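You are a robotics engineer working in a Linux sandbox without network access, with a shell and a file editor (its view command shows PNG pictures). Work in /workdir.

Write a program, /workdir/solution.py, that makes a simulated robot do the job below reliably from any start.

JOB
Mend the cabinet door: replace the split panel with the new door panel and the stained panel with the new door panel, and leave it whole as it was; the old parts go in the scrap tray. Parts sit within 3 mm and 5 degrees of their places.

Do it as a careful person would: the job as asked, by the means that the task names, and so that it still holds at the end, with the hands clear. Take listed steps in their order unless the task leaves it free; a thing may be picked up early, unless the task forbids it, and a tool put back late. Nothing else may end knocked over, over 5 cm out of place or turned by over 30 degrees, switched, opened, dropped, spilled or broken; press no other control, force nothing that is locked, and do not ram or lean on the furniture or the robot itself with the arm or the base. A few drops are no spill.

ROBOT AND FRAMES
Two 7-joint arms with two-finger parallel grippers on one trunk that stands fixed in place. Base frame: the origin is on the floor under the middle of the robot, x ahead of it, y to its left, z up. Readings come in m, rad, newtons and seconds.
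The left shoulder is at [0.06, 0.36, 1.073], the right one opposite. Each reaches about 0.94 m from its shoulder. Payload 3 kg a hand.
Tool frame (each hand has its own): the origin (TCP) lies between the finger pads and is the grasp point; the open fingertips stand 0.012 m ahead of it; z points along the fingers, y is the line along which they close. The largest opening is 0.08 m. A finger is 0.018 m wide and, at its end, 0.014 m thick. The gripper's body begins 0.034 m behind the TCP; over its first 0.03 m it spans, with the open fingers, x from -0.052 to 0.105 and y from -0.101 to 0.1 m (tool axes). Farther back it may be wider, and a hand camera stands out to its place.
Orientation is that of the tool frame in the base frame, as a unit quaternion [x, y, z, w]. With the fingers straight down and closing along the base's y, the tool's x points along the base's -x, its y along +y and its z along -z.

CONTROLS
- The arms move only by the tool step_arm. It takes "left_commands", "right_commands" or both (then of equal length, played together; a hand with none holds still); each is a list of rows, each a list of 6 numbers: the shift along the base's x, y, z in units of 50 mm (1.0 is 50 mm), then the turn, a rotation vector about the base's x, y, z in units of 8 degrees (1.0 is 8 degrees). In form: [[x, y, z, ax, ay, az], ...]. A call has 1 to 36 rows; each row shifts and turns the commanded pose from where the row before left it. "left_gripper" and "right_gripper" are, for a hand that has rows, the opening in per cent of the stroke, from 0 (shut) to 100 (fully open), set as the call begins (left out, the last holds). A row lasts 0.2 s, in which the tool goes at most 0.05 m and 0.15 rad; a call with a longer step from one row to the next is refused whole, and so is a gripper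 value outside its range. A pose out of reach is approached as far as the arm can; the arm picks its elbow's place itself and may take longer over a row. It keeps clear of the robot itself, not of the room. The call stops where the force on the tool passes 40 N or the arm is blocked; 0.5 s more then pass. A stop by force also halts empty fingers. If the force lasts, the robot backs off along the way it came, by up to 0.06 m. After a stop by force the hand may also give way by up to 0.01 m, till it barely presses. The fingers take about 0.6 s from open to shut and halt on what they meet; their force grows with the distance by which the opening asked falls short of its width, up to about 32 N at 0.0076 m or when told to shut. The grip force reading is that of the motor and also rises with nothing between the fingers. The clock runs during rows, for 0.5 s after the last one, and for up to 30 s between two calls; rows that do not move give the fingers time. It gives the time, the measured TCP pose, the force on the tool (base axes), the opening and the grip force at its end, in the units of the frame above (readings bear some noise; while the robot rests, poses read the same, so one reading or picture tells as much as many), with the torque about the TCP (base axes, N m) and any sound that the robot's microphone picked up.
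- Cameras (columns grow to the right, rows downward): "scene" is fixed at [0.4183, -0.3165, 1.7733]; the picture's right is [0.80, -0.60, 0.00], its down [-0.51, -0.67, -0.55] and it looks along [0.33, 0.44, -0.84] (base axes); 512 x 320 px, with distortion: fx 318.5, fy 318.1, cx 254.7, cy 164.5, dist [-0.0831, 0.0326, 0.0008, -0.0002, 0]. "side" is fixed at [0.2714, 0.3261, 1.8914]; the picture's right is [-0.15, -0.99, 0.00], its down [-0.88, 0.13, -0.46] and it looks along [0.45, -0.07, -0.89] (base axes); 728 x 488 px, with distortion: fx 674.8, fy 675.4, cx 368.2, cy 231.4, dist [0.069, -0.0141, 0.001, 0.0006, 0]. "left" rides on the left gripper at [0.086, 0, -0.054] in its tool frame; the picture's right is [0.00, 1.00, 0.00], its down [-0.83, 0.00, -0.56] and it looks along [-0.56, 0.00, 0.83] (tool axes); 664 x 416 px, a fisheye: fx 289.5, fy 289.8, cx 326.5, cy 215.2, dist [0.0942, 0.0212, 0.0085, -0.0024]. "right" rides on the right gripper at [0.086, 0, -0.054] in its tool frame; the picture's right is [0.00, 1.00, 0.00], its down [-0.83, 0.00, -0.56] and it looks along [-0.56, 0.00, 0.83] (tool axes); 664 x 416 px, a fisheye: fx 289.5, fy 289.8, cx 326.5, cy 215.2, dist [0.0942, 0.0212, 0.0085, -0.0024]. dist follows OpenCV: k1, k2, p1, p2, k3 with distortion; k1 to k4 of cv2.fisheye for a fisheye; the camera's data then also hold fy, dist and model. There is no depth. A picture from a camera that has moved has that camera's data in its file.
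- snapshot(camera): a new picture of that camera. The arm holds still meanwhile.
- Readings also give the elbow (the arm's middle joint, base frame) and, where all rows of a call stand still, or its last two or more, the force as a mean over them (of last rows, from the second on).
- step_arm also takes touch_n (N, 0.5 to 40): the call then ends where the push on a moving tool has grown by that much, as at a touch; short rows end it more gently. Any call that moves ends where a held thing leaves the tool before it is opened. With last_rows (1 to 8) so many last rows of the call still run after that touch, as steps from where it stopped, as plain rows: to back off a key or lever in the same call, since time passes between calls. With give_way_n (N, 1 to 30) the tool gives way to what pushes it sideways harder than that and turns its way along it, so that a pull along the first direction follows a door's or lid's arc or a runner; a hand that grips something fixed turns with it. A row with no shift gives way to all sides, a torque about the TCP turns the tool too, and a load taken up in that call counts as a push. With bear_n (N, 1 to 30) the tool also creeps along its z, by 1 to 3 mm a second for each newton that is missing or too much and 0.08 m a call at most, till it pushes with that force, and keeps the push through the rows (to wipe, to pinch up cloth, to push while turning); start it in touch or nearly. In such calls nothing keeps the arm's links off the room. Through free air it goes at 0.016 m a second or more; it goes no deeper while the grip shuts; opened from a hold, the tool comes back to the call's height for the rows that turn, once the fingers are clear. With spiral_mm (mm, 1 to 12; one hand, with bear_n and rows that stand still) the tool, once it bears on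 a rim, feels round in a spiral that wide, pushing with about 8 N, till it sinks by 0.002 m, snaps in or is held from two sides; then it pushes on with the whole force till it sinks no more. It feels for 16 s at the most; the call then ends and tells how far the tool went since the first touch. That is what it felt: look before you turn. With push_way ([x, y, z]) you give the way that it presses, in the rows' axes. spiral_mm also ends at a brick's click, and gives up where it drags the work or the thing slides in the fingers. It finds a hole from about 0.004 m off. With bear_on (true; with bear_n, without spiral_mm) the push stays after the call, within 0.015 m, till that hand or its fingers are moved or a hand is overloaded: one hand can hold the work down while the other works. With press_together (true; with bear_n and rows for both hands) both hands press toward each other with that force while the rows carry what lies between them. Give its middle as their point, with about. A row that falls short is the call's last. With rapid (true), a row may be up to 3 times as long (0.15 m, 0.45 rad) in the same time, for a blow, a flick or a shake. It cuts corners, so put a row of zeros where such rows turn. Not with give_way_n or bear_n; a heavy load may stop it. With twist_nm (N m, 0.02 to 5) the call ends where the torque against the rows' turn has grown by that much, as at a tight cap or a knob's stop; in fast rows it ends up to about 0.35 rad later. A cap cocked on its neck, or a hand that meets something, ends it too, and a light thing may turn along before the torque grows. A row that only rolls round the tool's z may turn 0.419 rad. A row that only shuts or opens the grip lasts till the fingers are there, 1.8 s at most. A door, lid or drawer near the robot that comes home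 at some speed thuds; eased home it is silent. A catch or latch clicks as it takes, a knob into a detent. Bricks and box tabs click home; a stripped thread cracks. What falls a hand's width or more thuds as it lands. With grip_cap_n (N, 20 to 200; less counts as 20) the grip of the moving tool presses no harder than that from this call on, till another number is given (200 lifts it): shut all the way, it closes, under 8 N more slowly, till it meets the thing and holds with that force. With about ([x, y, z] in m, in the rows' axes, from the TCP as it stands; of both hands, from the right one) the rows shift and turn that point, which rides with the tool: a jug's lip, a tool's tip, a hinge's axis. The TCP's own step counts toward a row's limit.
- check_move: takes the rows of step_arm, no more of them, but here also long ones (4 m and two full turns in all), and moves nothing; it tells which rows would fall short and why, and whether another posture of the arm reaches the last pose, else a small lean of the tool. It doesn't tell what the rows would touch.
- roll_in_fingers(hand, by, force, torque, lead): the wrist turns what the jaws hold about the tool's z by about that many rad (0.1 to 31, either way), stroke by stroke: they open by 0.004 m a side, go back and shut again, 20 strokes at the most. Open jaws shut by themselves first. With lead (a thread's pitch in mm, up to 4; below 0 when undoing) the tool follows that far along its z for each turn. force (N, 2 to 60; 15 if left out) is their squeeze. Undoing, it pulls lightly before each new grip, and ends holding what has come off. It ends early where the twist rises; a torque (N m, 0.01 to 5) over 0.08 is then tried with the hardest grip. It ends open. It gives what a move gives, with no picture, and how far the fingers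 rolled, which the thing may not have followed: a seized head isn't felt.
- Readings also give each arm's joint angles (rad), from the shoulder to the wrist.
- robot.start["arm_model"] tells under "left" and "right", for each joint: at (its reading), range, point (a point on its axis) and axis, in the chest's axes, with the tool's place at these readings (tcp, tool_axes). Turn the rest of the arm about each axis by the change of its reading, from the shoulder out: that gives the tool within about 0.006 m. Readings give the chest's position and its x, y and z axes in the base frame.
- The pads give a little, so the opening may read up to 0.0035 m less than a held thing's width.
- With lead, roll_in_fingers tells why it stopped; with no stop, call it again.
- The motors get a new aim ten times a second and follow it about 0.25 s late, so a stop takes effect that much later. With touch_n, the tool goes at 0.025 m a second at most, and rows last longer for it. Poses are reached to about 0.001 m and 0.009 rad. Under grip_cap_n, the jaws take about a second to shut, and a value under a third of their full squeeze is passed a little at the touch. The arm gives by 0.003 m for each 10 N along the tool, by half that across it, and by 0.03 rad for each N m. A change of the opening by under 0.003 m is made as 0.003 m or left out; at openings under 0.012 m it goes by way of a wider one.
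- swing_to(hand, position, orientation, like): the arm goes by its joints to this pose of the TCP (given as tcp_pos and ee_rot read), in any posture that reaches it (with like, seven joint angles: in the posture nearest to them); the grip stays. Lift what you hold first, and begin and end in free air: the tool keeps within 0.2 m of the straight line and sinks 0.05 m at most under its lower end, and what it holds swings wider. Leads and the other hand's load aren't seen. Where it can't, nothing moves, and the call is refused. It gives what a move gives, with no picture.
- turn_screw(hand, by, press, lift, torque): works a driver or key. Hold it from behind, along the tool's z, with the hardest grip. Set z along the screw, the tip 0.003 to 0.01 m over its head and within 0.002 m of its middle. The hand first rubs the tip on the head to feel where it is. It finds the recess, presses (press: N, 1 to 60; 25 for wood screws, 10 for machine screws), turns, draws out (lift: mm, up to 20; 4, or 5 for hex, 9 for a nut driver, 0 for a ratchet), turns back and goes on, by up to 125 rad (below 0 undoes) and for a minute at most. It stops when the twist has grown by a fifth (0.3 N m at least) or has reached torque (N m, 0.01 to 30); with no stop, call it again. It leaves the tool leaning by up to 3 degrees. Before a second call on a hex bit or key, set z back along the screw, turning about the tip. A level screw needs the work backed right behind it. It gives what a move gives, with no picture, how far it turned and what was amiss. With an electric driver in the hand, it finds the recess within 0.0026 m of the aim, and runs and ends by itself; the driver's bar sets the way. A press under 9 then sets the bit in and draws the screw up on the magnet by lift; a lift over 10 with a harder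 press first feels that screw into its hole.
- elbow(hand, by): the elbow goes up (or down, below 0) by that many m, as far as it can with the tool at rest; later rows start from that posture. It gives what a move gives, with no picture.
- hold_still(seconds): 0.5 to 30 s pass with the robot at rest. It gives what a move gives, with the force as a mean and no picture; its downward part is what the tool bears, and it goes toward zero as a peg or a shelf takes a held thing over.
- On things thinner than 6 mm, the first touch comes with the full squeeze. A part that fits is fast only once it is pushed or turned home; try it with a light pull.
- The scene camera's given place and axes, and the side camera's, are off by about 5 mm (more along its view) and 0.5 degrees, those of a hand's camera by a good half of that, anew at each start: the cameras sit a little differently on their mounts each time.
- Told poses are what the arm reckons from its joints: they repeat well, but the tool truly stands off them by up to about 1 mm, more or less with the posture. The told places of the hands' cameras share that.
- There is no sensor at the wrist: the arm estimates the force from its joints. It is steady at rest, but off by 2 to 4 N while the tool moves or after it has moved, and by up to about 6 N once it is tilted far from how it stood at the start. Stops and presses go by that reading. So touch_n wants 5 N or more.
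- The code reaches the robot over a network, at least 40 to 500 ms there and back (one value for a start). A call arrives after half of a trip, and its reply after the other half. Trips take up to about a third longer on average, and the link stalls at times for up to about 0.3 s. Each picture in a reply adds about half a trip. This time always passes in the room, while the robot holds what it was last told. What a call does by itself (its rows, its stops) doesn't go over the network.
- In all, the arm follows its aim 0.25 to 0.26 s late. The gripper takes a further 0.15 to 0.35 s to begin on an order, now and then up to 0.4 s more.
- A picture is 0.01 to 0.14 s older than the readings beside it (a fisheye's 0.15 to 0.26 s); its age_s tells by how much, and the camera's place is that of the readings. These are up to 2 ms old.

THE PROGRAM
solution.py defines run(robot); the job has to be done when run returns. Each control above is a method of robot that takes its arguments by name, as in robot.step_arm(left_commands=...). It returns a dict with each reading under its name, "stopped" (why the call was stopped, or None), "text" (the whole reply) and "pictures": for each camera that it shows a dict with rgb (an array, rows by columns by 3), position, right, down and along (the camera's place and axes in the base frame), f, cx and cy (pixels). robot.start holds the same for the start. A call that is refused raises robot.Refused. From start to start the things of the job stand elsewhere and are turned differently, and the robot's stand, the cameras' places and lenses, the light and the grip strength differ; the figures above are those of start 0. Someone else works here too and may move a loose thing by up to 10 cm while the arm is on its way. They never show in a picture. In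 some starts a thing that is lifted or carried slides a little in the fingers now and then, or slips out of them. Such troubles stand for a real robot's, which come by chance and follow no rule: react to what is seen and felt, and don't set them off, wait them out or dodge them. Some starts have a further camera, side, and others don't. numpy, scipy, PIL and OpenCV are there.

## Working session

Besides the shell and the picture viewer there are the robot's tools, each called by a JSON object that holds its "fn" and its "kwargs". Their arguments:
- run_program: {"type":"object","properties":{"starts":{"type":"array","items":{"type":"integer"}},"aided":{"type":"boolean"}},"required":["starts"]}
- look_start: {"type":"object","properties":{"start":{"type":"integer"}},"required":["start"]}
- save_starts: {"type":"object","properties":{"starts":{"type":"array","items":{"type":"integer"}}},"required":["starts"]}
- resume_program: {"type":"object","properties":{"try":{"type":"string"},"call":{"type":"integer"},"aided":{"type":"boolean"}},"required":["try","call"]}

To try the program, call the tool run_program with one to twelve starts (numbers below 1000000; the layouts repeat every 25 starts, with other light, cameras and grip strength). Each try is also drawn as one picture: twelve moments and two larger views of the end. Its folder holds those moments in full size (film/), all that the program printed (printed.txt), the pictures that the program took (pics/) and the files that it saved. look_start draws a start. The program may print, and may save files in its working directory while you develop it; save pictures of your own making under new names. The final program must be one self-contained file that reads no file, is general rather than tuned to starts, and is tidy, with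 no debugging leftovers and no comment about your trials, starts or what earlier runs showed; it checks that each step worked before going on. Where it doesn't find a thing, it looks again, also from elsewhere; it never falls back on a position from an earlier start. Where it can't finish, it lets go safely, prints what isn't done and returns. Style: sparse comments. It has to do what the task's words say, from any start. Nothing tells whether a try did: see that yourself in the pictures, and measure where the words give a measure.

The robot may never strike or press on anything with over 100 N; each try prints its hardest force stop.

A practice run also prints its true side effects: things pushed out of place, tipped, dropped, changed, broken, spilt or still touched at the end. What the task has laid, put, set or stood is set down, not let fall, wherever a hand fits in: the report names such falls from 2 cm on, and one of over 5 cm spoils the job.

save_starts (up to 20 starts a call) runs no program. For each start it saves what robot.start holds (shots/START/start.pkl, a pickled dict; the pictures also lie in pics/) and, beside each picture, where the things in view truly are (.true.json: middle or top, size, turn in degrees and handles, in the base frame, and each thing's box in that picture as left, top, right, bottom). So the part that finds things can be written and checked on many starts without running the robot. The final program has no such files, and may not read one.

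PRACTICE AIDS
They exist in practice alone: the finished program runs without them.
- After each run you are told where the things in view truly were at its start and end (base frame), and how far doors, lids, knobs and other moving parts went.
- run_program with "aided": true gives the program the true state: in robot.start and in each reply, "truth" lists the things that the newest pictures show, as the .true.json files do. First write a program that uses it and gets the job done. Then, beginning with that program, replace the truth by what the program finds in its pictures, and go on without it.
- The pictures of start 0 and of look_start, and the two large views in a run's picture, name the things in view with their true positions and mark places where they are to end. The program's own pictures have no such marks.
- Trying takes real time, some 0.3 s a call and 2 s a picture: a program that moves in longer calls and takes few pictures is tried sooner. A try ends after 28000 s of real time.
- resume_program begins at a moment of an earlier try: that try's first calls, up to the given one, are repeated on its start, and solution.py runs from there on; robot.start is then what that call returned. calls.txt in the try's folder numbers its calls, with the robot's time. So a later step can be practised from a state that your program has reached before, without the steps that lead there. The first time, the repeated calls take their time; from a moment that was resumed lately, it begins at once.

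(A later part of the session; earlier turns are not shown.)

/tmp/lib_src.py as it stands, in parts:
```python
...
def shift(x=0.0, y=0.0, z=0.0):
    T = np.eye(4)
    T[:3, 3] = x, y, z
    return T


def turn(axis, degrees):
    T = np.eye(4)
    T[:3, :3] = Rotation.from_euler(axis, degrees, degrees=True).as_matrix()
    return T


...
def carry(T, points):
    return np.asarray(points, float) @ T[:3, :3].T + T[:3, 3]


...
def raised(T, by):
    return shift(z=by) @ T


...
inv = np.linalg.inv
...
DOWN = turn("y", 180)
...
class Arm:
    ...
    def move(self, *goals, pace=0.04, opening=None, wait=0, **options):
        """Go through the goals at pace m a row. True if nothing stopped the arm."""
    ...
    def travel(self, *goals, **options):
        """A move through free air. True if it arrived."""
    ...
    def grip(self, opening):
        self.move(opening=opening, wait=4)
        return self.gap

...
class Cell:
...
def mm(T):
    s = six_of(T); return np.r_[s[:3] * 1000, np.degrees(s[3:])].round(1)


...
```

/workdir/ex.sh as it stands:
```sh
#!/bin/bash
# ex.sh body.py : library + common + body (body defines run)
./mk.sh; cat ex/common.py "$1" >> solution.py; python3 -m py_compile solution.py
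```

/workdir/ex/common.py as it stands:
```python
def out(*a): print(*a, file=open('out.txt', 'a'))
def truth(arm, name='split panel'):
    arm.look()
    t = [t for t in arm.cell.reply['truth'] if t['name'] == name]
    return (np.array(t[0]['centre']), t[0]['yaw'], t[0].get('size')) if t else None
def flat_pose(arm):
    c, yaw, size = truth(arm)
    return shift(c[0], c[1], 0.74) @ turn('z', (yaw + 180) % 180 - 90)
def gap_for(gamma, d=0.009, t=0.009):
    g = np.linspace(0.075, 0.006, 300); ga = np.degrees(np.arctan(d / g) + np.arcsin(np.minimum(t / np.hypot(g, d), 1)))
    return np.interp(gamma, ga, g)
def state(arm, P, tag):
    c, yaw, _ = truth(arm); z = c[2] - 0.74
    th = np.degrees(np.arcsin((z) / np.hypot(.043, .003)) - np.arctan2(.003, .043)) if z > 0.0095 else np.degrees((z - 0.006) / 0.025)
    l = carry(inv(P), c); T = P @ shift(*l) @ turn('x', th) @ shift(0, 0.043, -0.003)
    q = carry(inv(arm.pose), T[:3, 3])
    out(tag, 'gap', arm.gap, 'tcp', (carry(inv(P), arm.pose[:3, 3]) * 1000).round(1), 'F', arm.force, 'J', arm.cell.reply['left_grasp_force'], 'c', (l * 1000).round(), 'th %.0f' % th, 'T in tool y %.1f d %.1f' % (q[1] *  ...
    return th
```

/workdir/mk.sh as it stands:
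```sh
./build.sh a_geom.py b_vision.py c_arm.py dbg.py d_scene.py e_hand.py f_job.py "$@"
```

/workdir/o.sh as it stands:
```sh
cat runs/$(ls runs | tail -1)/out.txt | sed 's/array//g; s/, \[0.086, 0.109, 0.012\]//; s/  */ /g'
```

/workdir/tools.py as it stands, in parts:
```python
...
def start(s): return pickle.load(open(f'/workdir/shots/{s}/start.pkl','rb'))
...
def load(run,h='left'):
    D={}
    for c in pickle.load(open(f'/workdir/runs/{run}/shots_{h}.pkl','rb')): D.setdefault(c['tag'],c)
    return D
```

```bash
cd /workdir && cat > ex/flat11.py <<'E'
def scoop(arm, P, P0):
    def hand(y, z, lean): return P @ shift(0, y, z) @ turn('x', -lean) @ DOWN
    arm.travel(hand(0.007, 0.035, 3.3), opening=0.08, pace=0.02, grip_cap_n=20)
    arm.move(hand(0.007, 0.015, 3.3), pace=0.002, wait=1)
    state(arm, P0, 'press')
    arm.move(opening=0, wait=6); state(arm, P0, 'squeeze')
    F = P @ shift(0, -0.043, -0.007); S = arm.aim
    ok = arm.move(*[F @ turn('x', b) @ inv(F) @ S for b in np.linspace(0, 42, 8)[1:]], pace=0.002)
    if state(arm, P0, 'rot %s' % ok) < 3: return
    ok = arm.move(hand(-0.020, 0.062, -20), pace=0.002, wait=2)
    if state(arm, P0, 'back %s' % ok) < 3: return
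    g = arm.gap
    _, y, z = carry(inv(P) @ arm.pose, [0, g / 2, 0.003])
    foot = P @ shift(0, y - np.sqrt(0.086 ** 2 - z ** 2), 0)
    def ladder(theta, gamma, s): return foot @ turn('x', theta) @ shift(0, s) @ turn('x', -gamma) @ shift(0, -g / 2, 0.003) @ DOWN
    arm.move(opening=g, wait=3); state(arm, P0, 'relaxed')
    ok = arm.move(ladder(62, 65, 0.086), ladder(68, 88, 0.083), pace=0.003)
    if state(arm, P0, 'lean %s' % ok) < 3: return
    ok = arm.move(ladder(68, 88, 0.062) @ shift(0, 0.003), pace=0.003)
    if state(arm, P0, 'deep %s' % ok) < 3: return
    arm.move(opening=0, wait=6); state(arm, P0, 'shut')
    arm.move(raised(arm.aim, 0.02), pace=0.005, wait=1, grip_cap_n=200)
    c = truth(arm)[0]; out('LIFTED', arm.gap, (carry(inv(arm.pose), c) * 1000).round(1))
    arm.move(hand(0.02, 0.062, 30), hand(0.02, 0.056, 30), pace=0.005, wait=1)
def run(robot):
    arm = Cell(robot).left
    for dx, dy, yaw in (0, 0, 0), (0, -0.002, 0), (0, 0.003, 0), (-0.025, 0, 3):
        P = flat_pose(arm); out('--', dx, dy, yaw, mm(P))
        scoop(arm, P @ shift(dx, dy) @ turn('z', yaw), P)
        arm.move(opening=0.08, wait=4)
        arm.move(shift(0, 0.06, 0) @ arm.pose, pace=0.005)
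        arm.move(raised(arm.aim, 0.08), pace=0.005, opening=0.08)
        arm.travel(shift(*P[:2, 3], 0.87) @ DOWN)
E
./ex.sh ex/flat11.py
```

```text
(no output)
```

{"fn": "resume_program", "kwargs": {"try": "022_start25", "call": 76, "aided": true}}

```text
start 25: the program ran to its end; ended at 305 s after 66 calls; force stops 0; side effects: none; picture: runs/034_start25/film.png
truly, at the start (base frame, m): door rail middle [0.71, 0.29, 0.911], turned -90.0 degrees; door panel middle [0.708, 0.621, 0.802], turned -108.0 degrees; door panel middle [0.765, 0.603, 0.802], turned -108.0 degrees; door panel middle [0.71, 0.189, 0.841], turned -90.0 degrees; walnut peg middle [0.7, 0.449, 0.911], turned -90.0 degrees; walnut peg middle [0.7, 0.131, 0.911], turned -90.0 degrees; split panel middle [0.71, 0.391, 0.841], turned -90.0 degrees; stained panel middle [0.71, 0.29, 0.841], turned -90.0 degrees; scrap tray inside top [0.727, -0.075, 0.746], turned -102.0 degrees; scrap tray middle [0.727, -0.075, 0.757], turned -102.0 degrees
truly, at the end (base frame, m): door rail middle [0.588, 0.29, 0.761], turned -90.0 degrees; door panel middle [0.708, 0.62, 0.802], turned -108.0 degrees; door panel middle [0.766, 0.602, 0.802], turned -108.0 degrees; door panel middle [0.71, 0.189, 0.841], turned -90.0 degrees; walnut peg middle [0.631, 0.413, 0.747], turned -90.0 degrees; walnut peg middle [0.632, 0.167, 0.747], turned -90.0 degrees; split panel middle [0.661, 0.757, 0.746], turned 88.0 degrees; stained panel middle [0.71, 0.29, 0.841], turned -90.0 degrees; scrap tray inside top [0.727, -0.075, 0.746], turned -102.0 degrees; panel stand middle [0.737, 0.61, 0.764], turned -107.0 degrees
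```

```bash
cd /workdir && ./o.sh
```

```text
-- 0 0 0 [657. 800. 740. 0. 0. -3.]
press gap 0.08 tcp [ 0.9 5.9 16.5] F [-0.9 -0.5 4.1] J 0.1 c [ 0. -1. 10.] th 9 T in tool y -3.9 d 11.8
squeeze gap 0.0667 tcp [ 1.5 8.4 21.7] F [-0.6 1.3 9.6] J 17.0 c [-0. 0. 12.] th 12 T in tool y 1.1 d 10.6
rot True gap 0.0573 tcp [ 2.2 -20.6 54.5] F [-3.5 2.5 21. ] J 20.6 c [ 1. -22. 37.] th 55 T in tool y 1.5 d 8.9
back True gap 0.027 tcp [ 1.5 -19.2 67.3] F [2. 2. 5.4] J 16.9 c [ -0. -33. 35.] th 50 T in tool y 1.1 d 5.6
relaxed gap 0.0273 tcp [ 2. -18.9 69.3] F [ 0.9 0.6 -1.3] J 0.0 c [ 1. -23. 6.] th 0 T in tool y 1.2 d -63.5
lean True gap 0.0273 tcp [ 0.2 -37.7 84.8] F [ 2.4 1.9 -1. ] J 0.1 c [ 1. -23. 6.] th 0 T in tool y 68.6 d -45.1
-- 0 -0.002 0 [657. 777. 740. 0. 0. -2.]
press gap 0.08 tcp [ 0.7 5.1 16.5] F [ 1.5 -1.4 3.2] J 0.0 c [ 0. -1. 10.] th 9 T in tool y -3.1 d 11.9
squeeze gap 0.0667 tcp [ 1.6 6.7 21.3] F [ 0.6 -0.3 9.6] J 18.1 c [ 1. -2. 11.] th 11 T in tool y 1.0 d 9.0
rot True gap 0.0583 tcp [ 2.1 -21. 54. ] F [ 0.5 4.9 19.7] J 18.7 c [ 2. -22. 37.] th 55 T in tool y 1.5 d 8.9
back True gap 0.026 tcp [ 0.8 -20.5 67.2] F [0.9 2. 6. ] J 17.2 c [ 0. -35. 35.] th 50 T in tool y 1.0 d 5.9
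relaxed gap 0.0264 tcp [ 1. -20. 68.9] F [ 0.4 1.8 -0.2] J 0.0 c [ 1. -24. 6.] th 0 T in tool y 1.9 d -63.1
lean True gap 0.0264 tcp [ 0.5 -37.5 84.8] F [ 2.5 0.6 -1.5] J 0.0 c [ 1. -24. 6.] th 0 T in tool y 67.6 d -46.0
-- 0 0.003 0 [657. 753. 740. 0. 0. -2.]
press gap 0.08 tcp [ 1.3 11. 18.6] F [ 0.3 -1.1 5.9] J 0.1 c [0. 0. 7.] th 2 T in tool y -7.2 d 1.3
squeeze gap 0.0 tcp [ 2.3 13.3 23.6] F [ 0.3 2. 10.9] J 31.4 c [ 1. -11. 6.] th 0 T in tool y 19.8 d -7.5
rot True gap 0.0 tcp [ 0.7 -17.3 42.5] F [ 0.7 3.1 -0.6] J 32.2 c [ -1. -16. 6.] th 0 T in tool y 10.1 d -46.5
-- -0.025 0 3 [662. 781. 740. 0. 0. -10.]
press gap 0.08 tcp [-24.2 7.2 16.8] F [ 1.9 -1. 2.6] J 0.1 c [ 0. -1. 10.] th 9 T in tool y -6.5 d 11.2
squeeze gap 0.0567 tcp [-24.6 10.8 25.1] F [-0.6 4.5 14.2] J 17.4 c [ 2. -3. 13.] th 14 T in tool y -0.4 d 8.7
rot True gap 0.0567 tcp [-22.7 -20. 54.9] F [-4.9 3.6 22.1] J 16.9 c [ 3. -22. 37.] th 55 T in tool y -0.2 d 9.4
back True gap 0.0282 tcp [-21.9 -20. 67.1] F [-0.4 0. 6.9] J 17.0 c [ 6. -32. 36.] th 53 T in tool y 0.9 d 7.8
relaxed gap 0.0282 tcp [-21.7 -19.8 66.7] F [ 0.5 0.6 -1.3] J 0.1 c [ 3. -24. 6.] th 0 T in tool y -0.2 d -60.8
lean True gap 0.0282 tcp [-22.5 -37.7 84.3] F [ 1.9 0.5 -0.3] J 0.1 c [ 3. -24. 6.] th 0 T in tool y 65.9 d -45.4
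```

```bash
cd /workdir && cat > ex/flat12.py <<'E'
def scoop(arm, P, P0, way):
    def hand(y, z, lean): return P @ shift(0, y, z) @ turn('x', -lean) @ DOWN
    arm.travel(hand(0.0055, 0.035, 3.3), opening=0.08, pace=0.02, grip_cap_n=20)
    arm.move(hand(0.0055, 0.015, 3.3), pace=0.002, wait=1)
    arm.move(opening=0, wait=6); state(arm, P0, 'squeeze')
    F = P @ shift(0, -0.043, -0.007); S = arm.aim
    ok = arm.move(*[F @ turn('x', b) @ inv(F) @ S for b in np.linspace(0, 44, 8)[1:]], pace=0.002)
    out(mm(inv(P) @ arm.aim))
    if state(arm, P0, 'rot %s' % ok) < 3: return
    for step in way:
        ok = arm.move(*[hand(y / 1000, z / 1000, a) for y, z, a in step], pace=0.003, wait=1)
        if state(arm, P0, '%s %s' % (step[-1], ok)) < 3: return
    arm.move(raised(arm.aim, 0.02), pace=0.005, wait=1, grip_cap_n=200)
    c = truth(arm)[0]; out('LIFTED', arm.gap, (carry(inv(arm.pose), c) * 1000).round(1))
    arm.move(hand(0.02, 0.062, 30), hand(0.02, 0.056, 30), pace=0.005, wait=1)
def run(robot):
    arm = Cell(robot).left
    for way in ([[(-26, 54, -20), (-29, 58, 0), (-30, 59, 12)]],
                [[(-25, 52, -30)], [(-26, 55, -20)], [(-27, 57, -10)], [(-29, 58, 0)], [(-30, 59, 12)]],
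                [[(-27, 56, -40)], [(-30, 62, -35)], [(-33, 66, -25)], [(-35, 68, -12)], [(-36, 66, 0)], [(-35, 62, 10)]]):
        P = flat_pose(arm); out('--', mm(P))
        scoop(arm, P, P, way)
        arm.move(opening=0.08, wait=4)
        arm.move(shift(0, 0.06, 0) @ arm.pose, pace=0.005)
        arm.move(raised(arm.aim, 0.08), pace=0.005, opening=0.08)
        arm.travel(shift(*P[:2, 3], 0.87) @ DOWN)
        P = flat_pose(arm); T = P @ shift(z=0.0245) @ DOWN
        arm.travel(raised(T, 0.01), opening=0.02); arm.move(raised(T, -0.006), pace=0.002)
        arm.move(shift(0.657, 0.81, 0.7585) @ DOWN, pace=0.01); arm.move(raised(arm.aim, 0.1), pace=0.02)
E
./ex.sh ex/flat12.py
```

```text
(no output)
```

{"fn": "resume_program", "kwargs": {"try": "022_start25", "call": 76, "aided": true}}

```text
start 25: the program ran to its end; ended at 295 s after 79 calls; force stops 1, the hardest at 40 N; side effects: none; picture: runs/035_start25/film.png
truly, at the start (base frame, m): door rail middle [0.71, 0.29, 0.911], turned -90.0 degrees; door panel middle [0.708, 0.621, 0.802], turned -108.0 degrees; door panel middle [0.765, 0.603, 0.802], turned -108.0 degrees; door panel middle [0.71, 0.189, 0.841], turned -90.0 degrees; walnut peg middle [0.7, 0.449, 0.911], turned -90.0 degrees; walnut peg middle [0.7, 0.131, 0.911], turned -90.0 degrees; split panel middle [0.71, 0.391, 0.841], turned -90.0 degrees; stained panel middle [0.71, 0.29, 0.841], turned -90.0 degrees; scrap tray inside top [0.727, -0.075, 0.746], turned -102.0 degrees; scrap tray middle [0.727, -0.075, 0.757], turned -102.0 degrees
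truly, at the end (base frame, m): door rail middle [0.588, 0.29, 0.761], turned -90.0 degrees; door panel middle [0.708, 0.621, 0.802], turned -108.0 degrees; door panel middle [0.765, 0.603, 0.802], turned -108.0 degrees; door panel middle [0.71, 0.189, 0.841], turned -90.0 degrees; walnut peg middle [0.631, 0.413, 0.747], turned -90.0 degrees; walnut peg middle [0.632, 0.167, 0.747], turned -90.0 degrees; split panel middle [0.658, 0.809, 0.746], turned 90.0 degrees; stained panel middle [0.71, 0.29, 0.841], turned -90.0 degrees; scrap tray inside top [0.727, -0.075, 0.746], turned -102.0 degrees; panel stand middle [0.737, 0.612, 0.764], turned -108.0 degrees
```

```bash
cd /workdir && ./o.sh
```

```text
-- [657. 800. 740. 0. 0. -3.]
squeeze gap 0.0657 tcp [ 1. 7.1 22. ] F [1.5 2.8 9.2] J 17.5 c [ 0. -2. 12.] th 12 T in tool y 0.9 d 10.6
[ 1.8 2.9 34.5 0.2 179.3 12.2]
rot False gap 0.0673 tcp [ 1.6 3.3 35.9] F [ 1.7 0.8 -0.4] J 0.0 c [ -0. -10. 6.] th 0 T in tool y -8.9 d -24.7
-- [658. 810. 740. 0. 0. 0.]
squeeze gap 0.067 tcp [-0. 7.6 21.3] F [-0.3 3.1 8.9] J 17.8 c [-1. -1. 12.] th 12 T in tool y 0.7 d 11.1
[ 0. -23.4 42.5 0. 168.8 62.6]
rot True gap 0.0583 tcp [ 1.2 -22.8 54.8] F [-3.7 3.1 22.8] J 17.0 c [ 0. -23. 37.] th 55 T in tool y 1.5 d 6.7
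(-25, 52, -30) True gap 0.0422 tcp [ 0.8 -24.3 59.5] F [ 1.1 2.6 13. ] J 17.0 c [ 0. -32. 35.] th 50 T in tool y 1.4 d 7.0
(-26, 55, -20) True gap 0.0316 tcp [ 0.7 -25.6 61.7] F [0.8 2.9 8.2] J 18.4 c [ 0. -40. 33.] th 46 T in tool y 0.9 d 6.2
(-27, 57, -10) True gap 0.0248 tcp [ 0.2 -26.6 60.8] F [-0.9 3.7 5.9] J 17.8 c [ 0. -47. 31.] th 42 T in tool y 0.5 d 6.5
(-29, 58, 0) True gap 0.0198 tcp [ 0.2 -28.8 60.9] F [-0.4 3.3 4.8] J 20.7 c [ 0. -53. 30.] th 40 T in tool y 0.7 d 6.6
(-30, 59, 12) False gap 0.0109 tcp [ 0.4 -30.4 59.1] F [ 1.3 1.1 -1. ] J 0.2 c [ -1. -73. 13.] th 14 T in tool y 2.6 d -26.1
LIFTED 0.0 [ 1.3 -25.8 80.9]
-- [657. 809. 740. 0. 0. 0.]
squeeze gap 0.066 tcp [ 1. 8. 22.1] F [ 1.8 3.1 10.5] J 18.7 c [ 1. -1. 12.] th 12 T in tool y 0.9 d 10.4
[ 0. -23.4 42.5 0. 168.8 62.6]
rot True gap 0.0601 tcp [ 1.7 -22. 54. ] F [-1.2 4. 21.6] J 17.2 c [ 1. -22. 38.] th 58 T in tool y 1.5 d 9.9
(-27, 56, -40) True gap 0.0453 tcp [ 1.7 -27.2 63.2] F [-0.5 3.5 11.3] J 12.2 c [ 1. -30. 40.] th 64 T in tool y 0.8 d 11.0
(-30, 62, -35) True gap 0.0325 tcp [ 1.6 -30. 70.5] F [-3.4 0.1 13.8] J 16.5 c [ 1. -34. 41.] th 68 T in tool y 1.2 d 11.1
(-33, 66, -25) True gap 0.0229 tcp [ 1.8 -31.4 75.8] F [-0.9 3.6 15.3] J 20.2 c [ 2. -37. 41.] th 68 T in tool y 2.3 d 9.9
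(-35, 68, -12) True gap 0.017 tcp [ 1.9 -35.8 73.5] F [-0.4 -2. 9.5] J 17.1 c [ 2. -40. 42.] th 73 T in tool y 4.3 d 18.4
(-36, 66, 0) True gap 0.0124 tcp [ 1.9 -35.3 71.5] F [1.8 0.3 9.5] J 19.3 c [ 2. -40. 42.] th 73 T in tool y 4.5 d 22.8
(-35, 62, 10) True gap 0.0118 tcp [ 1.9 -32.9 69.8] F [ 1.5 0.2 13.4] J 20.3 c [ 2. -39. 42.] th 73 T in tool y 1.1 d 25.8
LIFTED 0.0115 [ 0.3 -1.1 28.6]
```

```bash
cd /workdir
cat > ex/flat13.py <<'E'
def scoop(arm, P, P0):
    def hand(y, z, lean): return P @ shift(0, y, z) @ turn('x', -lean) @ DOWN
    arm.travel(hand(0.006, 0.035, 3.3), opening=0.08, pace=0.02, grip_cap_n=20)
    arm.move(hand(0.006, 0.015, 3.3), pace=0.002, wait=1)
    arm.move(opening=0, wait=6); g0 = arm.gap
    F = P @ shift(0, -0.043, -0.006); S = arm.aim
    ok = arm.move(*[F @ turn('x', b) @ inv(F) @ S for b in np.linspace(0, 40, 8)[1:]], pace=0.002)
    out('gap', g0, ok, arm.gap, arm.force)
    if not ok or arm.gap < 0.02: return state(arm, P0, 'FAIL')
    ok = arm.move(*[hand(y / 1000, z / 1000, a) for y, z, a in [(-25, 56, -39), (-30, 63, -35), (-33, 67, -25), (-35, 69, -12), (-36, 69, 2)]], pace=0.0015, wait=1)
    if state(arm, P0, 'back %s' % ok) < 3: return
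    arm.move(opening=0.022, wait=3)
    ok = arm.move(hand(-0.034, 0.059, 6), pace=0.003)
    arm.move(opening=0, wait=5, grip_cap_n=200); state(arm, P0, 'shut')
    arm.move(raised(arm.aim, 0.02), pace=0.005, wait=1)
    c = truth(arm)[0]; out('LIFTED', arm.gap, (carry(inv(arm.pose), c) * 1000).round(1))
    arm.move(hand(0.02, 0.062, 30), hand(0.02, 0.056, 30), pace=0.005, wait=1)
def run(robot):
    arm = Cell(robot).left
    for dx, dy, yaw in (0, 0, 0), (0, -0.0015, 0), (0, 0.0015, 0), (-0.025, 0, 3), (0.02, 0, -2), (0, 0, 0), (-0.02, -0.001, 0), (0, 0.001, 2):
        P = flat_pose(arm); out('--', dx, dy, yaw, mm(P))
        scoop(arm, P @ shift(dx, dy) @ turn('z', yaw), P)
        arm.move(opening=0.08, wait=4)
        arm.move(shift(0, 0.06, 0) @ arm.pose, pace=0.005)
        arm.move(raised(arm.aim, 0.08), pace=0.01, opening=0.08)
        arm.travel(shift(*P[:2, 3], 0.87) @ DOWN)
        P = flat_pose(arm); T = P @ shift(z=0.0245) @ DOWN
        arm.travel(raised(T, 0.01), opening=0.02); arm.move(raised(T, -0.006), pace=0.002)
        arm.move(shift(0.657, 0.825, 0.7585) @ DOWN, pace=0.01); arm.move(raised(arm.aim, 0.1), pace=0.02)
E
./ex.sh ex/flat13.py
```

```text
(no output)
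```

{"fn": "resume_program", "kwargs": {"try": "022_start25", "call": 76, "aided": true}}

```text
start 25: the program ran to its end; ended at 524 s after 185 calls; force stops 1, the hardest at 40 N; side effects: none; picture: runs/036_start25/film.png
truly, at the start (base frame, m): door rail middle [0.71, 0.29, 0.911], turned -90.0 degrees; door panel middle [0.708, 0.621, 0.802], turned -108.0 degrees; door panel middle [0.765, 0.603, 0.802], turned -108.0 degrees; door panel middle [0.71, 0.189, 0.841], turned -90.0 degrees; walnut peg middle [0.7, 0.449, 0.911], turned -90.0 degrees; walnut peg middle [0.7, 0.131, 0.911], turned -90.0 degrees; split panel middle [0.71, 0.391, 0.841], turned -90.0 degrees; stained panel middle [0.71, 0.29, 0.841], turned -90.0 degrees; scrap tray inside top [0.727, -0.075, 0.746], turned -102.0 degrees; scrap tray middle [0.727, -0.075, 0.757], turned -102.0 degrees
truly, at the end (base frame, m): door rail middle [0.588, 0.29, 0.761], turned -90.0 degrees; door panel middle [0.708, 0.621, 0.802], turned -108.0 degrees; door panel middle [0.765, 0.603, 0.802], turned -108.0 degrees; door panel middle [0.71, 0.189, 0.841], turned -90.0 degrees; walnut peg middle [0.631, 0.413, 0.747], turned -90.0 degrees; walnut peg middle [0.632, 0.167, 0.747], turned -90.0 degrees; split panel middle [0.657, 0.825, 0.746], turned 91.0 degrees; stained panel middle [0.71, 0.29, 0.841], turned -90.0 degrees; scrap tray inside top [0.727, -0.075, 0.746], turned -102.0 degrees; panel stand middle [0.737, 0.612, 0.764], turned -108.0 degrees
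```

```bash
cd /workdir && ./o.sh
```

```text
-- 0 0 0 [657. 800. 740. 0. 0. -3.]
gap 0.0667 True 0.0583 [-1.8 0.9 17.7]
back True gap 0.0118 tcp [ 1.7 -35. 72.1] F [0. 0.7 4.3] J 17.8 c [ -0. -38. 43.] th 82 T in tool y -0.6 d 25.3
shut gap 0.0121 tcp [ 1. -32.9 60.9] F [1.7 0.9 1.3] J 41.2 c [ -0. -35. 43.] th 82 T in tool y -2.0 d 36.9
LIFTED 0.0121 [ 1.1 -0.1 17.7]
-- 0 -0.0015 0 [658. 824. 740. 0. 0. 0.]
gap 0.066 True 0.0611 [-3.1 1.6 17.2]
back False gap 0.0118 tcp [ 1. -36. 68.6] F [ 1.5 1.8 -0.5] J 19.5 c [ 1. -35. 43.] th 82 T in tool y 4.3 d 28.3
shut gap 0.0121 tcp [ 0.7 -35.4 59. ] F [2.3 1.3 0.9] J 41.3 c [ 1. -37. 43.] th 82 T in tool y -1.5 d 38.8
LIFTED 0.0121 [-0.7 0.4 16.2]
-- 0 0.0015 0 [657. 826. 740. 0. 0. 1.]
gap 0.0663 True 0.0608 [-4.3 3.8 16.2]
back True gap 0.0102 tcp [ 1.8 -32.2 79.5] F [ 2.2 1.4 17. ] J 19.2 c [ 1. -37. 43.] th 82 T in tool y -1.3 d 17.8
shut gap 0.0121 tcp [ -0.3 -30.7 58.7] F [1. 0.4 0. ] J 41.0 c [ 0. -32. 43.] th 82 T in tool y -1.3 d 39.1
LIFTED 0.0121 [-0.8 0.8 16.2]
-- -0.025 0 3 [657. 825. 740. 0. 0. 0.]
gap 0.0667 True 0.0598 [-5.7 2.5 19.6]
back True gap 0.0087 tcp [-22. -30.9 83.2] F [-3.9 2.8 23. ] J 19.9 c [ 4. -37. 42.] th 73 T in tool y 3.7 d 11.0
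shut gap 0.0121 tcp [-22.9 -32.4 58.9] F [2.2 0.8 0.3] J 41.4 c [ 6. -33. 43.] th 82 T in tool y -2.1 d 38.9
LIFTED 0.0121 [-28.2 -0.2 16.4]
-- 0.02 0 -2 [657. 826. 740. 0. 0. 1.]
gap 0.0667 True 0.058 [-2.2 1. 17.2]
back True gap 0.0099 tcp [ 22. -34.7 79.8] F [ 1.2 -0.1 16.6] J 18.9 c [ -1. -39. 43.] th 82 T in tool y -1.3 d 17.6
shut gap 0.0121 tcp [ 19.8 -33. 59.4] F [ 1.5 0.3 -0.8] J 41.1 c [ -1. -34. 43.] th 82 T in tool y -1.6 d 38.4
LIFTED 0.0121 [20.7 0.2 16.1]
-- 0 0 0 [658. 825. 740. 0. 0. 0.]
gap 0.0747 True 0.0744 [ 0.4 2.1 -0.7]
back True gap 0.0744 tcp [ 0.8 -35.3 68.2] F [ 0.8 1. -1.1] J 0.2 c [ 0. -1. 6.] th 0 T in tool y 41.7 d -51.4
-- -0.02 -0.001 0 [658. 825. 740. 0. 0. 0.]
gap 0.0663 True 0.0586 [-2.4 3.8 20.3]
back True gap 0.0105 tcp [-18. -36.3 79.1] F [ 0.3 -0.5 14.7] J 19.3 c [ 1. -41. 43.] th 82 T in tool y -1.2 d 18.0
shut gap 0.0121 tcp [-19.8 -34.3 59.1] F [0.2 0.5 1.4] J 40.5 c [ 2. -36. 43.] th 82 T in tool y -1.4 d 38.6
LIFTED 0.0121 [-22. 0.5 16.2]
-- 0 0.001 2 [657. 825. 740. 0. 0. 1.]
gap 0.0657 True 0.0577 [-3. 1.4 19. ]
back True gap 0.0115 tcp [ 3.4 -34.3 76.2] F [ 1.8 -1.2 11.2] J 20.3 c [ 3. -40. 42.] th 73 T in tool y 3.7 d 18.4
shut gap 0.0121 tcp [ 1.7 -31.4 60.3] F [-0.9 -0.5 4.7] J 40.8 c [ 2. -33. 43.] th 82 T in tool y -1.5 d 37.5
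LIFTED 0.0121 [-1.2 0.6 17.4]
```

```bash
cd /workdir
python3 - <<'E'
import json,glob,pickle,numpy as np
for s in range(25):
    seen={}
    for f in glob.glob(f'shots/{s}/pics/*.true.json'):
        d=json.load(open(f)); 
        for t in (d if isinstance(d,list) else d.get('things',d.get('truth',[]))):
            if 'centre' in t: seen[t['name']]=t
    l=seen.get('leaflet'); t=seen.get('scrap tray')
    print(s, l and (l['centre'],l['yaw'],l.get('size')), t and t['centre'][:2], [k for k in seen if k not in('leaflet','scrap tray','door rail','door panel','walnut peg','split panel','stained panel','panelled door frame','panel stand')])
st=pickle.load(open('shots/0/start.pkl','rb'))
for h in 'left','right': print(h,[ (j['range'],j['axis']) for j in st['arm_model'][h]['joints']] if 'joints' in st['arm_model'][h] else st['arm_model'][h])
E
cat off.py; cat tools.py | head -60
```

```text
0 None None []
1 None [0.72, -0.099] []
2 ([0.958, -0.017, 0.873], -90.0, [0.42, 0.193, 0.265]) [0.702, -0.037] []
3 None [0.712, -0.067] []
4 None None []
5 None None []
6 None None []
7 None [0.723, -0.094] []
8 None None []
9 None [0.792, -0.088] []
10 None None []
11 None [0.699, -0.091] []
12 None None []
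13 ([0.973, 0.035, 0.873], -78.0, [0.42, 0.193, 0.265]) [0.666, -0.094] []
14 None [0.682, -0.075] []
15 None None []
16 None None []
17 None [0.697, -0.032] []
18 None None []
19 None [0.676, -0.033] []
20 None [0.686, -0.044] []
21 None [0.69, -0.057] []
22 None None []
23 None [0.684, -0.081] []
24 None [0.681, -0.128] []
left {'at': [-0.20228, -0.33109, 0.02251, 2.41327, 0.0089, 1.05837, -0.185], 'range': [[-2.86234, 2.86234], [-1.72788, 1.72788], [-2.86234, 2.86234], [0.10472, 3.03687], [-2.86234, 2.86234], [-0.57596, 3.12414], [-3.64774, 2.07694]], 'point': [[0.06, 0.36, 0.0], [0.06, 0.36, 0.0], [-0.0406, 0.3394, 0.2988], [0.0362, 0.3532, 0.3257], [0.4051, 0.4216, 0.2096], [0.4051, 0.4216, 0.2096], [0.4917, 0.4378, 0.1027]], 'axis': [[0.0, 0.0, -1.0], [-0.2009, 0.9796, 0.0], [0.3184, 0.0653, -0.9457], [-0.1799, 0.9837, 0.0073], [-0.8571, -0.1604, 0.4895], [-0.1842, 0.9829, -0.0004], [-0.0009, 0.0002, 1.0]], 'slides': [False, False, False, False, False, False, False], 'tcp': [0.4918, 0.4377, 0.0027], 'tool_axes': [[-1.0, -0.0003, -0.0009], [-0.0003, 1.0, -0.0002], [0.0009, -0.0002, -1.0]]}
right {'at': [0.7175, -0.40788, 0.13875, 2.22233, 0.05725, 1.32558, 0.8306], 'range': [[-2.86234, 2.86234], [-1.72788, 1.72788], [-2.86234, 2.86234], [0.10472, 3.03687], [-2.86234, 2.86234], [-0.57596, 3.12414], [-3.64774, 2.07694]], 'point': [[0.06, -0.36, 0.0], [0.06, -0.36, 0.0], [-0.0344, -0.4424, 0.2901], [0.0146, -0.3845, 0.3225], [0.2757, -0.0914, 0.3085], [0.2757, -0.0914, 0.3085], [0.3348, -0.0265, 0.2014]], 'axis': [[0.0, 0.0, 1.0], [-0.6576, 0.7534, 0.0], [-0.2988, -0.2608, 0.918], [-0.7469, 0.6627, -0.0549], [0.6536, 0.7164, -0.2443], [-0.7387, 0.6741, 0.0006], [-0.0015, -0.0007, -1.0]], 'slides': [False, False, False, False, False, False, False], 'tcp': [0.3347, -0.0266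, 0.1014], 'tool_axes': [[-1.0, -0.0005, 0.0015], [-0.0006, 1.0, -0.0007], [-0.0015, -0.0007, -1.0]]}
"offline helpers: load the src parts, rebuild Views from logs, overlay"
import pickle, numpy as np, cv2, os
import tools
from tools import save, grid
def lib(*parts):
    g={}
    src=''.join(open('/workdir/src/'+p).read() for p in parts)
    open('/tmp/lib_src.py','w').write(src)
    exec(compile(src,'/tmp/lib_src.py','exec'),g); return g
def log(run):
    out=[]
    with open(f'/workdir/runs/{run}/log.pkl','rb') as f:
        while True:
            try: out.append(pickle.load(f))
            except EOFError: return out
class Fake:
    def __init__(s,start): s.start=start
def views(G,run,L=None,use_mounts=False):
    L=L or log(run); cell=G['Cell'](Fake(L[0])); V=[]
    for i,e in enumerate(L):
        if e['control']=='snapshot':
            cell.reply=e; arm=getattr(cell,e['args']['camera']); other=cell.right if arm is cell.left else cell.left; cell.left.update(); cell.right.update(); v=G["View"](e["pictures"][arm.name],arm.mount,arm.gap,G["hand_things"](other.pose,other.gap)); v.n=i+1; v.arm=arm.name; v.tcp=arm.pose; v.gap=arm.gap; v.where=e['where']; v.truth=e.get('truth')
            if use_mounts: v.mount=G['Thing']([],e['mounts'][arm.name=='right'])
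            V.append(v)
    return cell,V
def true_scene(G,s):
    T=tools.truth(s%25); sh,turn=G['shift'],G['turn']; Th=G['Thing']
    g=lambda n:[t for t in T if t['name']==n]
    D=sh(0.71,g('door rail')[0]['centre'][1],0.842)
    return D,T
def overlay(G,v,things,scene=(),z=2,crop=None,flip=True,gam=0.8,borders=0):
    im=np.ascontiguousarray((255*np.clip(v.picture['rgb']/255.,0,1)**gam).astype(np.uint8))
    x0,y0,x1,y1=crop or (0,0,im.shape[1],im.shape[0])
    x0,y0=max(int(x0),0),max(int(y0),0); x1,y1=int(x1),int(y1)
    im=np.pad(im,((0,600),(0,600),(0,0)))[y0:y1,x0:x1]
    im=cv2.resize(im,None,fx=z,fy=z,interpolation=cv2.INTER_CUBIC)
    cols=[(255,255,0),(0,255,255),(255,0,255),(0,0,255),(255,128,0),(0,255,0)]
    for k,t in enumerate(things):
        p,n=v.outline(t,list(scene))
        if not len(p): continue
        at=v.project(G['carry'](t.pose,p))
        for q in at: cv2.circle(im,tuple(int(round(c*16)) for c in ((q-[x0,y0]+.5)*z-.5)),16,cols[k%6],-1,cv2.LINE_AA,4)
        if borders:
            o,f=v.borders(at,n,t.solids[0].colour,borders)
            for q in (at+o[:,None]*n)[f]: cv2.circle(im,tuple(int(round(c*16)) for c in ((q-[x0,y0]+.5)*z-.5)),12,(255,0,0),-1,cv2.LINE_AA,4)
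    return np.ascontiguousarray(im[::-1,::-1]) if flip else im
def truth_things(G,s):
    T=tools.truth(s%25); sh,turn,Th=G['shift'],G['turn'],G['Thing']
    g=lambda n:[t for t in T if t['name']==n]
    D=sh(0.71,g('door rail')[0]['centre'][1],0.842)
    new=[t for t in g('door panel') if t['centre'][2]<0.82]
    c=np.mean([t['centre'] for t in new],0)
    S=sh(c[0],c[1],0.74)@turn('z',new[0]['yaw']+90)
    t=g('scrap tray inside')[0]; Y=sh(t['top'][0],t['top'][1],0.74)@turn('z',t['yaw']+90)
    W=dict(frame=Th(G['FRAME'],D),jig=Th(G['JIG'],D),rail=Th(G['RAIL'],D@G['RAIL_SEAT']),stand=Th(G['STAND'],S),tray=Th(G['TRAY'],Y))
    for i,p in enumerate(G['PANEL_SEATS']): W['p%d'%i]=Th(G['PANEL'],D@p)
    for i,p in enumerate(G['PEG_SEATS']): W['g%d'%i]=Th(G['PEG'],D@p)
    for i,p in enumerate(G['STAND_SEATS']): W['n%d'%i]=Th(G['PANEL'],S@p)
    return W
def zoom(G,v,P,things,scene=(),r=66,size=450,borders=0):
    c=np.clip(v.project(np.asarray(P,float)).round(),r,[664-r,416-r])
    im=overlay(G,v,things,scene,z=size/(2*r),crop=(c[0]-r,c[1]-r,c[0]+r,c[1]+r),borders=borders)[:size,:size]
    return np.pad(im,((0,size-im.shape[0]),(0,size-im.shape[1]),(0,0)))
ALL=('a_geom.py','b_vision.py','c_arm.py','dbg.py','d_scene.py','e_hand.py','f_job.py')
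def job(s,G=None):
    G=G or lib(*ALL); G['note']=lambda *a: None
    J=G['Job'](Fake(tools.start(s%25))); W=truth_things(G,s)
    J.door=J.frame.pose=W['frame'].pose; J.tray.pose=W['tray'].pose; J.stand.pose=W['stand'].pose
    J.things+=[J.tray,J.stand]+J.spares
    return G,J
class Stop(Exception): pass
class Replay:
    "feeds the logged replies back, whatever is asked; stops at call `upto` or when the kind of call differs"
    class Refused(Exception): pass
    def __init__(s,run,upto=10**6):
        s.L=log(run); s.n=0; s.upto=upto; s.start=tools.start(int(run.split('start')[1])%25)
    def _next(s,c):
        if s.n>=min(len(s.L),s.upto): raise Stop(s.n)
        if s.L[s.n]['control']!=c:
            if c=='step_arm': return s.L[s.n-1]
            s.n+=1; return s._next(c)
        s.n+=1; return s.L[s.n-1]
    def step_arm(s,**a): return s._next('step_arm')
    def snapshot(s,**a): return s._next('snapshot')
def replay(run,upto=10**6,hooks={},own=True,notes=None):
    "own: use the run's own solution.py. hooks: {method: f(G,J,R,orig,*args)}"
    if own:
        G={}; src=open(f'/workdir/runs/{run}/solution.py').read(); exec(compile(src,f'/workdir/runs/{run}/solution.py','exec'),G)
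    else: G=lib(*ALL)
    if '_call' in G: G['Cell'].call=G['_call']
    R=Replay(run,upto); G['note']=(lambda *a: print('#%d'%R.n,*a)) if notes else (lambda *a: None)
    J=G['Job'](R)
    for k,f in hooks.items():
        setattr(J,k,(lambda f,o: lambda *a,**kw: f(G,J,R,o,*a,**kw))(f,getattr(J,k)))
    try: J.mend()
    except (Stop,G['Trouble']) as e: print('replay ended',repr(e))
    return G,J,R
def state(run,call):
    "the program's belief right after the given call (just before the next one), as a literal"
    G,J,R=replay(run,upto=call)
    A=[J.frame,J.rail,*J.pegs,*J.panels,J.tray,J.stand,*J.spares]
    ix=lambda b: None if b is None else 'arm' if b is J.arm else [i for i,t in enumerate(A) if t is b][0]
    return dict(things=[(t.local.tolist(),ix(t.base)) for t in A],known=[t in J.things for t in A],gap=J.held_gap,door=J.door.tolist(),held=ix(J.held),
                mounts=[a.mount.pose.tolist() for a in (J.arm,J.eye)])
import json,glob,pickle
def truth(s):
    T={}
    for f in glob.glob(f'/workdir/shots/{s}/pics/*.true.json'):
        for t in json.load(open(f))['things']:
            k=(t['name'],tuple(t.get('centre',t.get('top'))))
            T[k]=t
    return sorted(T.values(),key=lambda t:(t['name'],t.get('centre',t.get('top'))[1]))
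def start(s): return pickle.load(open(f'/workdir/shots/{s}/start.pkl','rb'))
import numpy as np, cv2
def project(c,P):
    P=np.asarray(P,float); sh=P.shape[:-1]
    Q=(P.reshape(-1,3)-np.asarray(c['position']))@np.array([c['right'],c['down'],c['along']]).T
    k=c['dist']
    if c.get('model')=='fisheye':
        r=np.hypot(Q[:,0],Q[:,1])+1e-12; t=np.arctan2(r,Q[:,2]); t2=t*t
        s=t*(1+t2*(k[0]+t2*(k[1]+t2*(k[2]+t2*k[3]))))/r
        s=np.where(t>1.5,1e3,s)
        x,y=Q[:,0]*s,Q[:,1]*s
    else:
        z=np.maximum(Q[:,2],1e-6);a,b=Q[:,0]/z,Q[:,1]/z; r2=np.minimum(a*a+b*b,2.5)
        g=1+r2*(k[0]+r2*(k[1]+r2*k[4]))
        x=a*g+2*k[2]*a*b+k[3]*(r2+2*a*a); y=b*g+k[2]*(r2+2*b*b)+2*k[3]*a*b
    return np.stack([c['cx']+c['f']*x,c['cy']+c['fy']*y],-1).reshape(sh+(2,))
def ortho(c,o,u,v,nu,nv):
    G=np.asarray(o)+np.arange(nu)[None,:,None]*np.asarray(u)+np.arange(nv)[:,None,None]*np.asarray(v)
    m=project(c,G).astype(np.float32)
    return cv2.remap(c['rgb'],m[...,0],m[...,1],cv2.INTER_CUBIC)
def save(n,im): cv2.imwrite('/workdir/v/'+n+'.png',np.ascontiguousarray(im[...,::-1]))
def grid(ims,n):
    ims=list(ims)
    while len(ims)%n: ims.append(np.zeros_like(ims[0]))
    return np.vstack([np.hstack(ims[i:i+n]) for i in range(0,len(ims),n)])
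def plane(c,o,u,v,w,h,res,gam=0.7,tick=0.01):
    "metric view of the plane through o (top-left), u right, v down"
    u=np.array(u,float);v=np.array(v,float)
    im=ortho(c,o,u*res,v*res,int(w/res),int(h/res)); im=(255*(im/255.)**gam).astype(np.uint8)
    for i in range(int(w/tick)+1):
        x=int(round(i*tick/res)); cv2.line(im,(x,0),(x,14 if i%5 else 30),(255,255,0),1)
        for j in range(int(h/tick)+1): cv2.circle(im,(x,int(round(j*tick/res))),1,(255,255,0) if i%5 or j%5 else (255,0,0),-1)
    return im
def load(run,h='left'):
    D={}
    for c in pickle.load(open(f'/workdir/runs/{run}/shots_{h}.pkl','rb')): D.setdefault(c['tag'],c)
    return D
```

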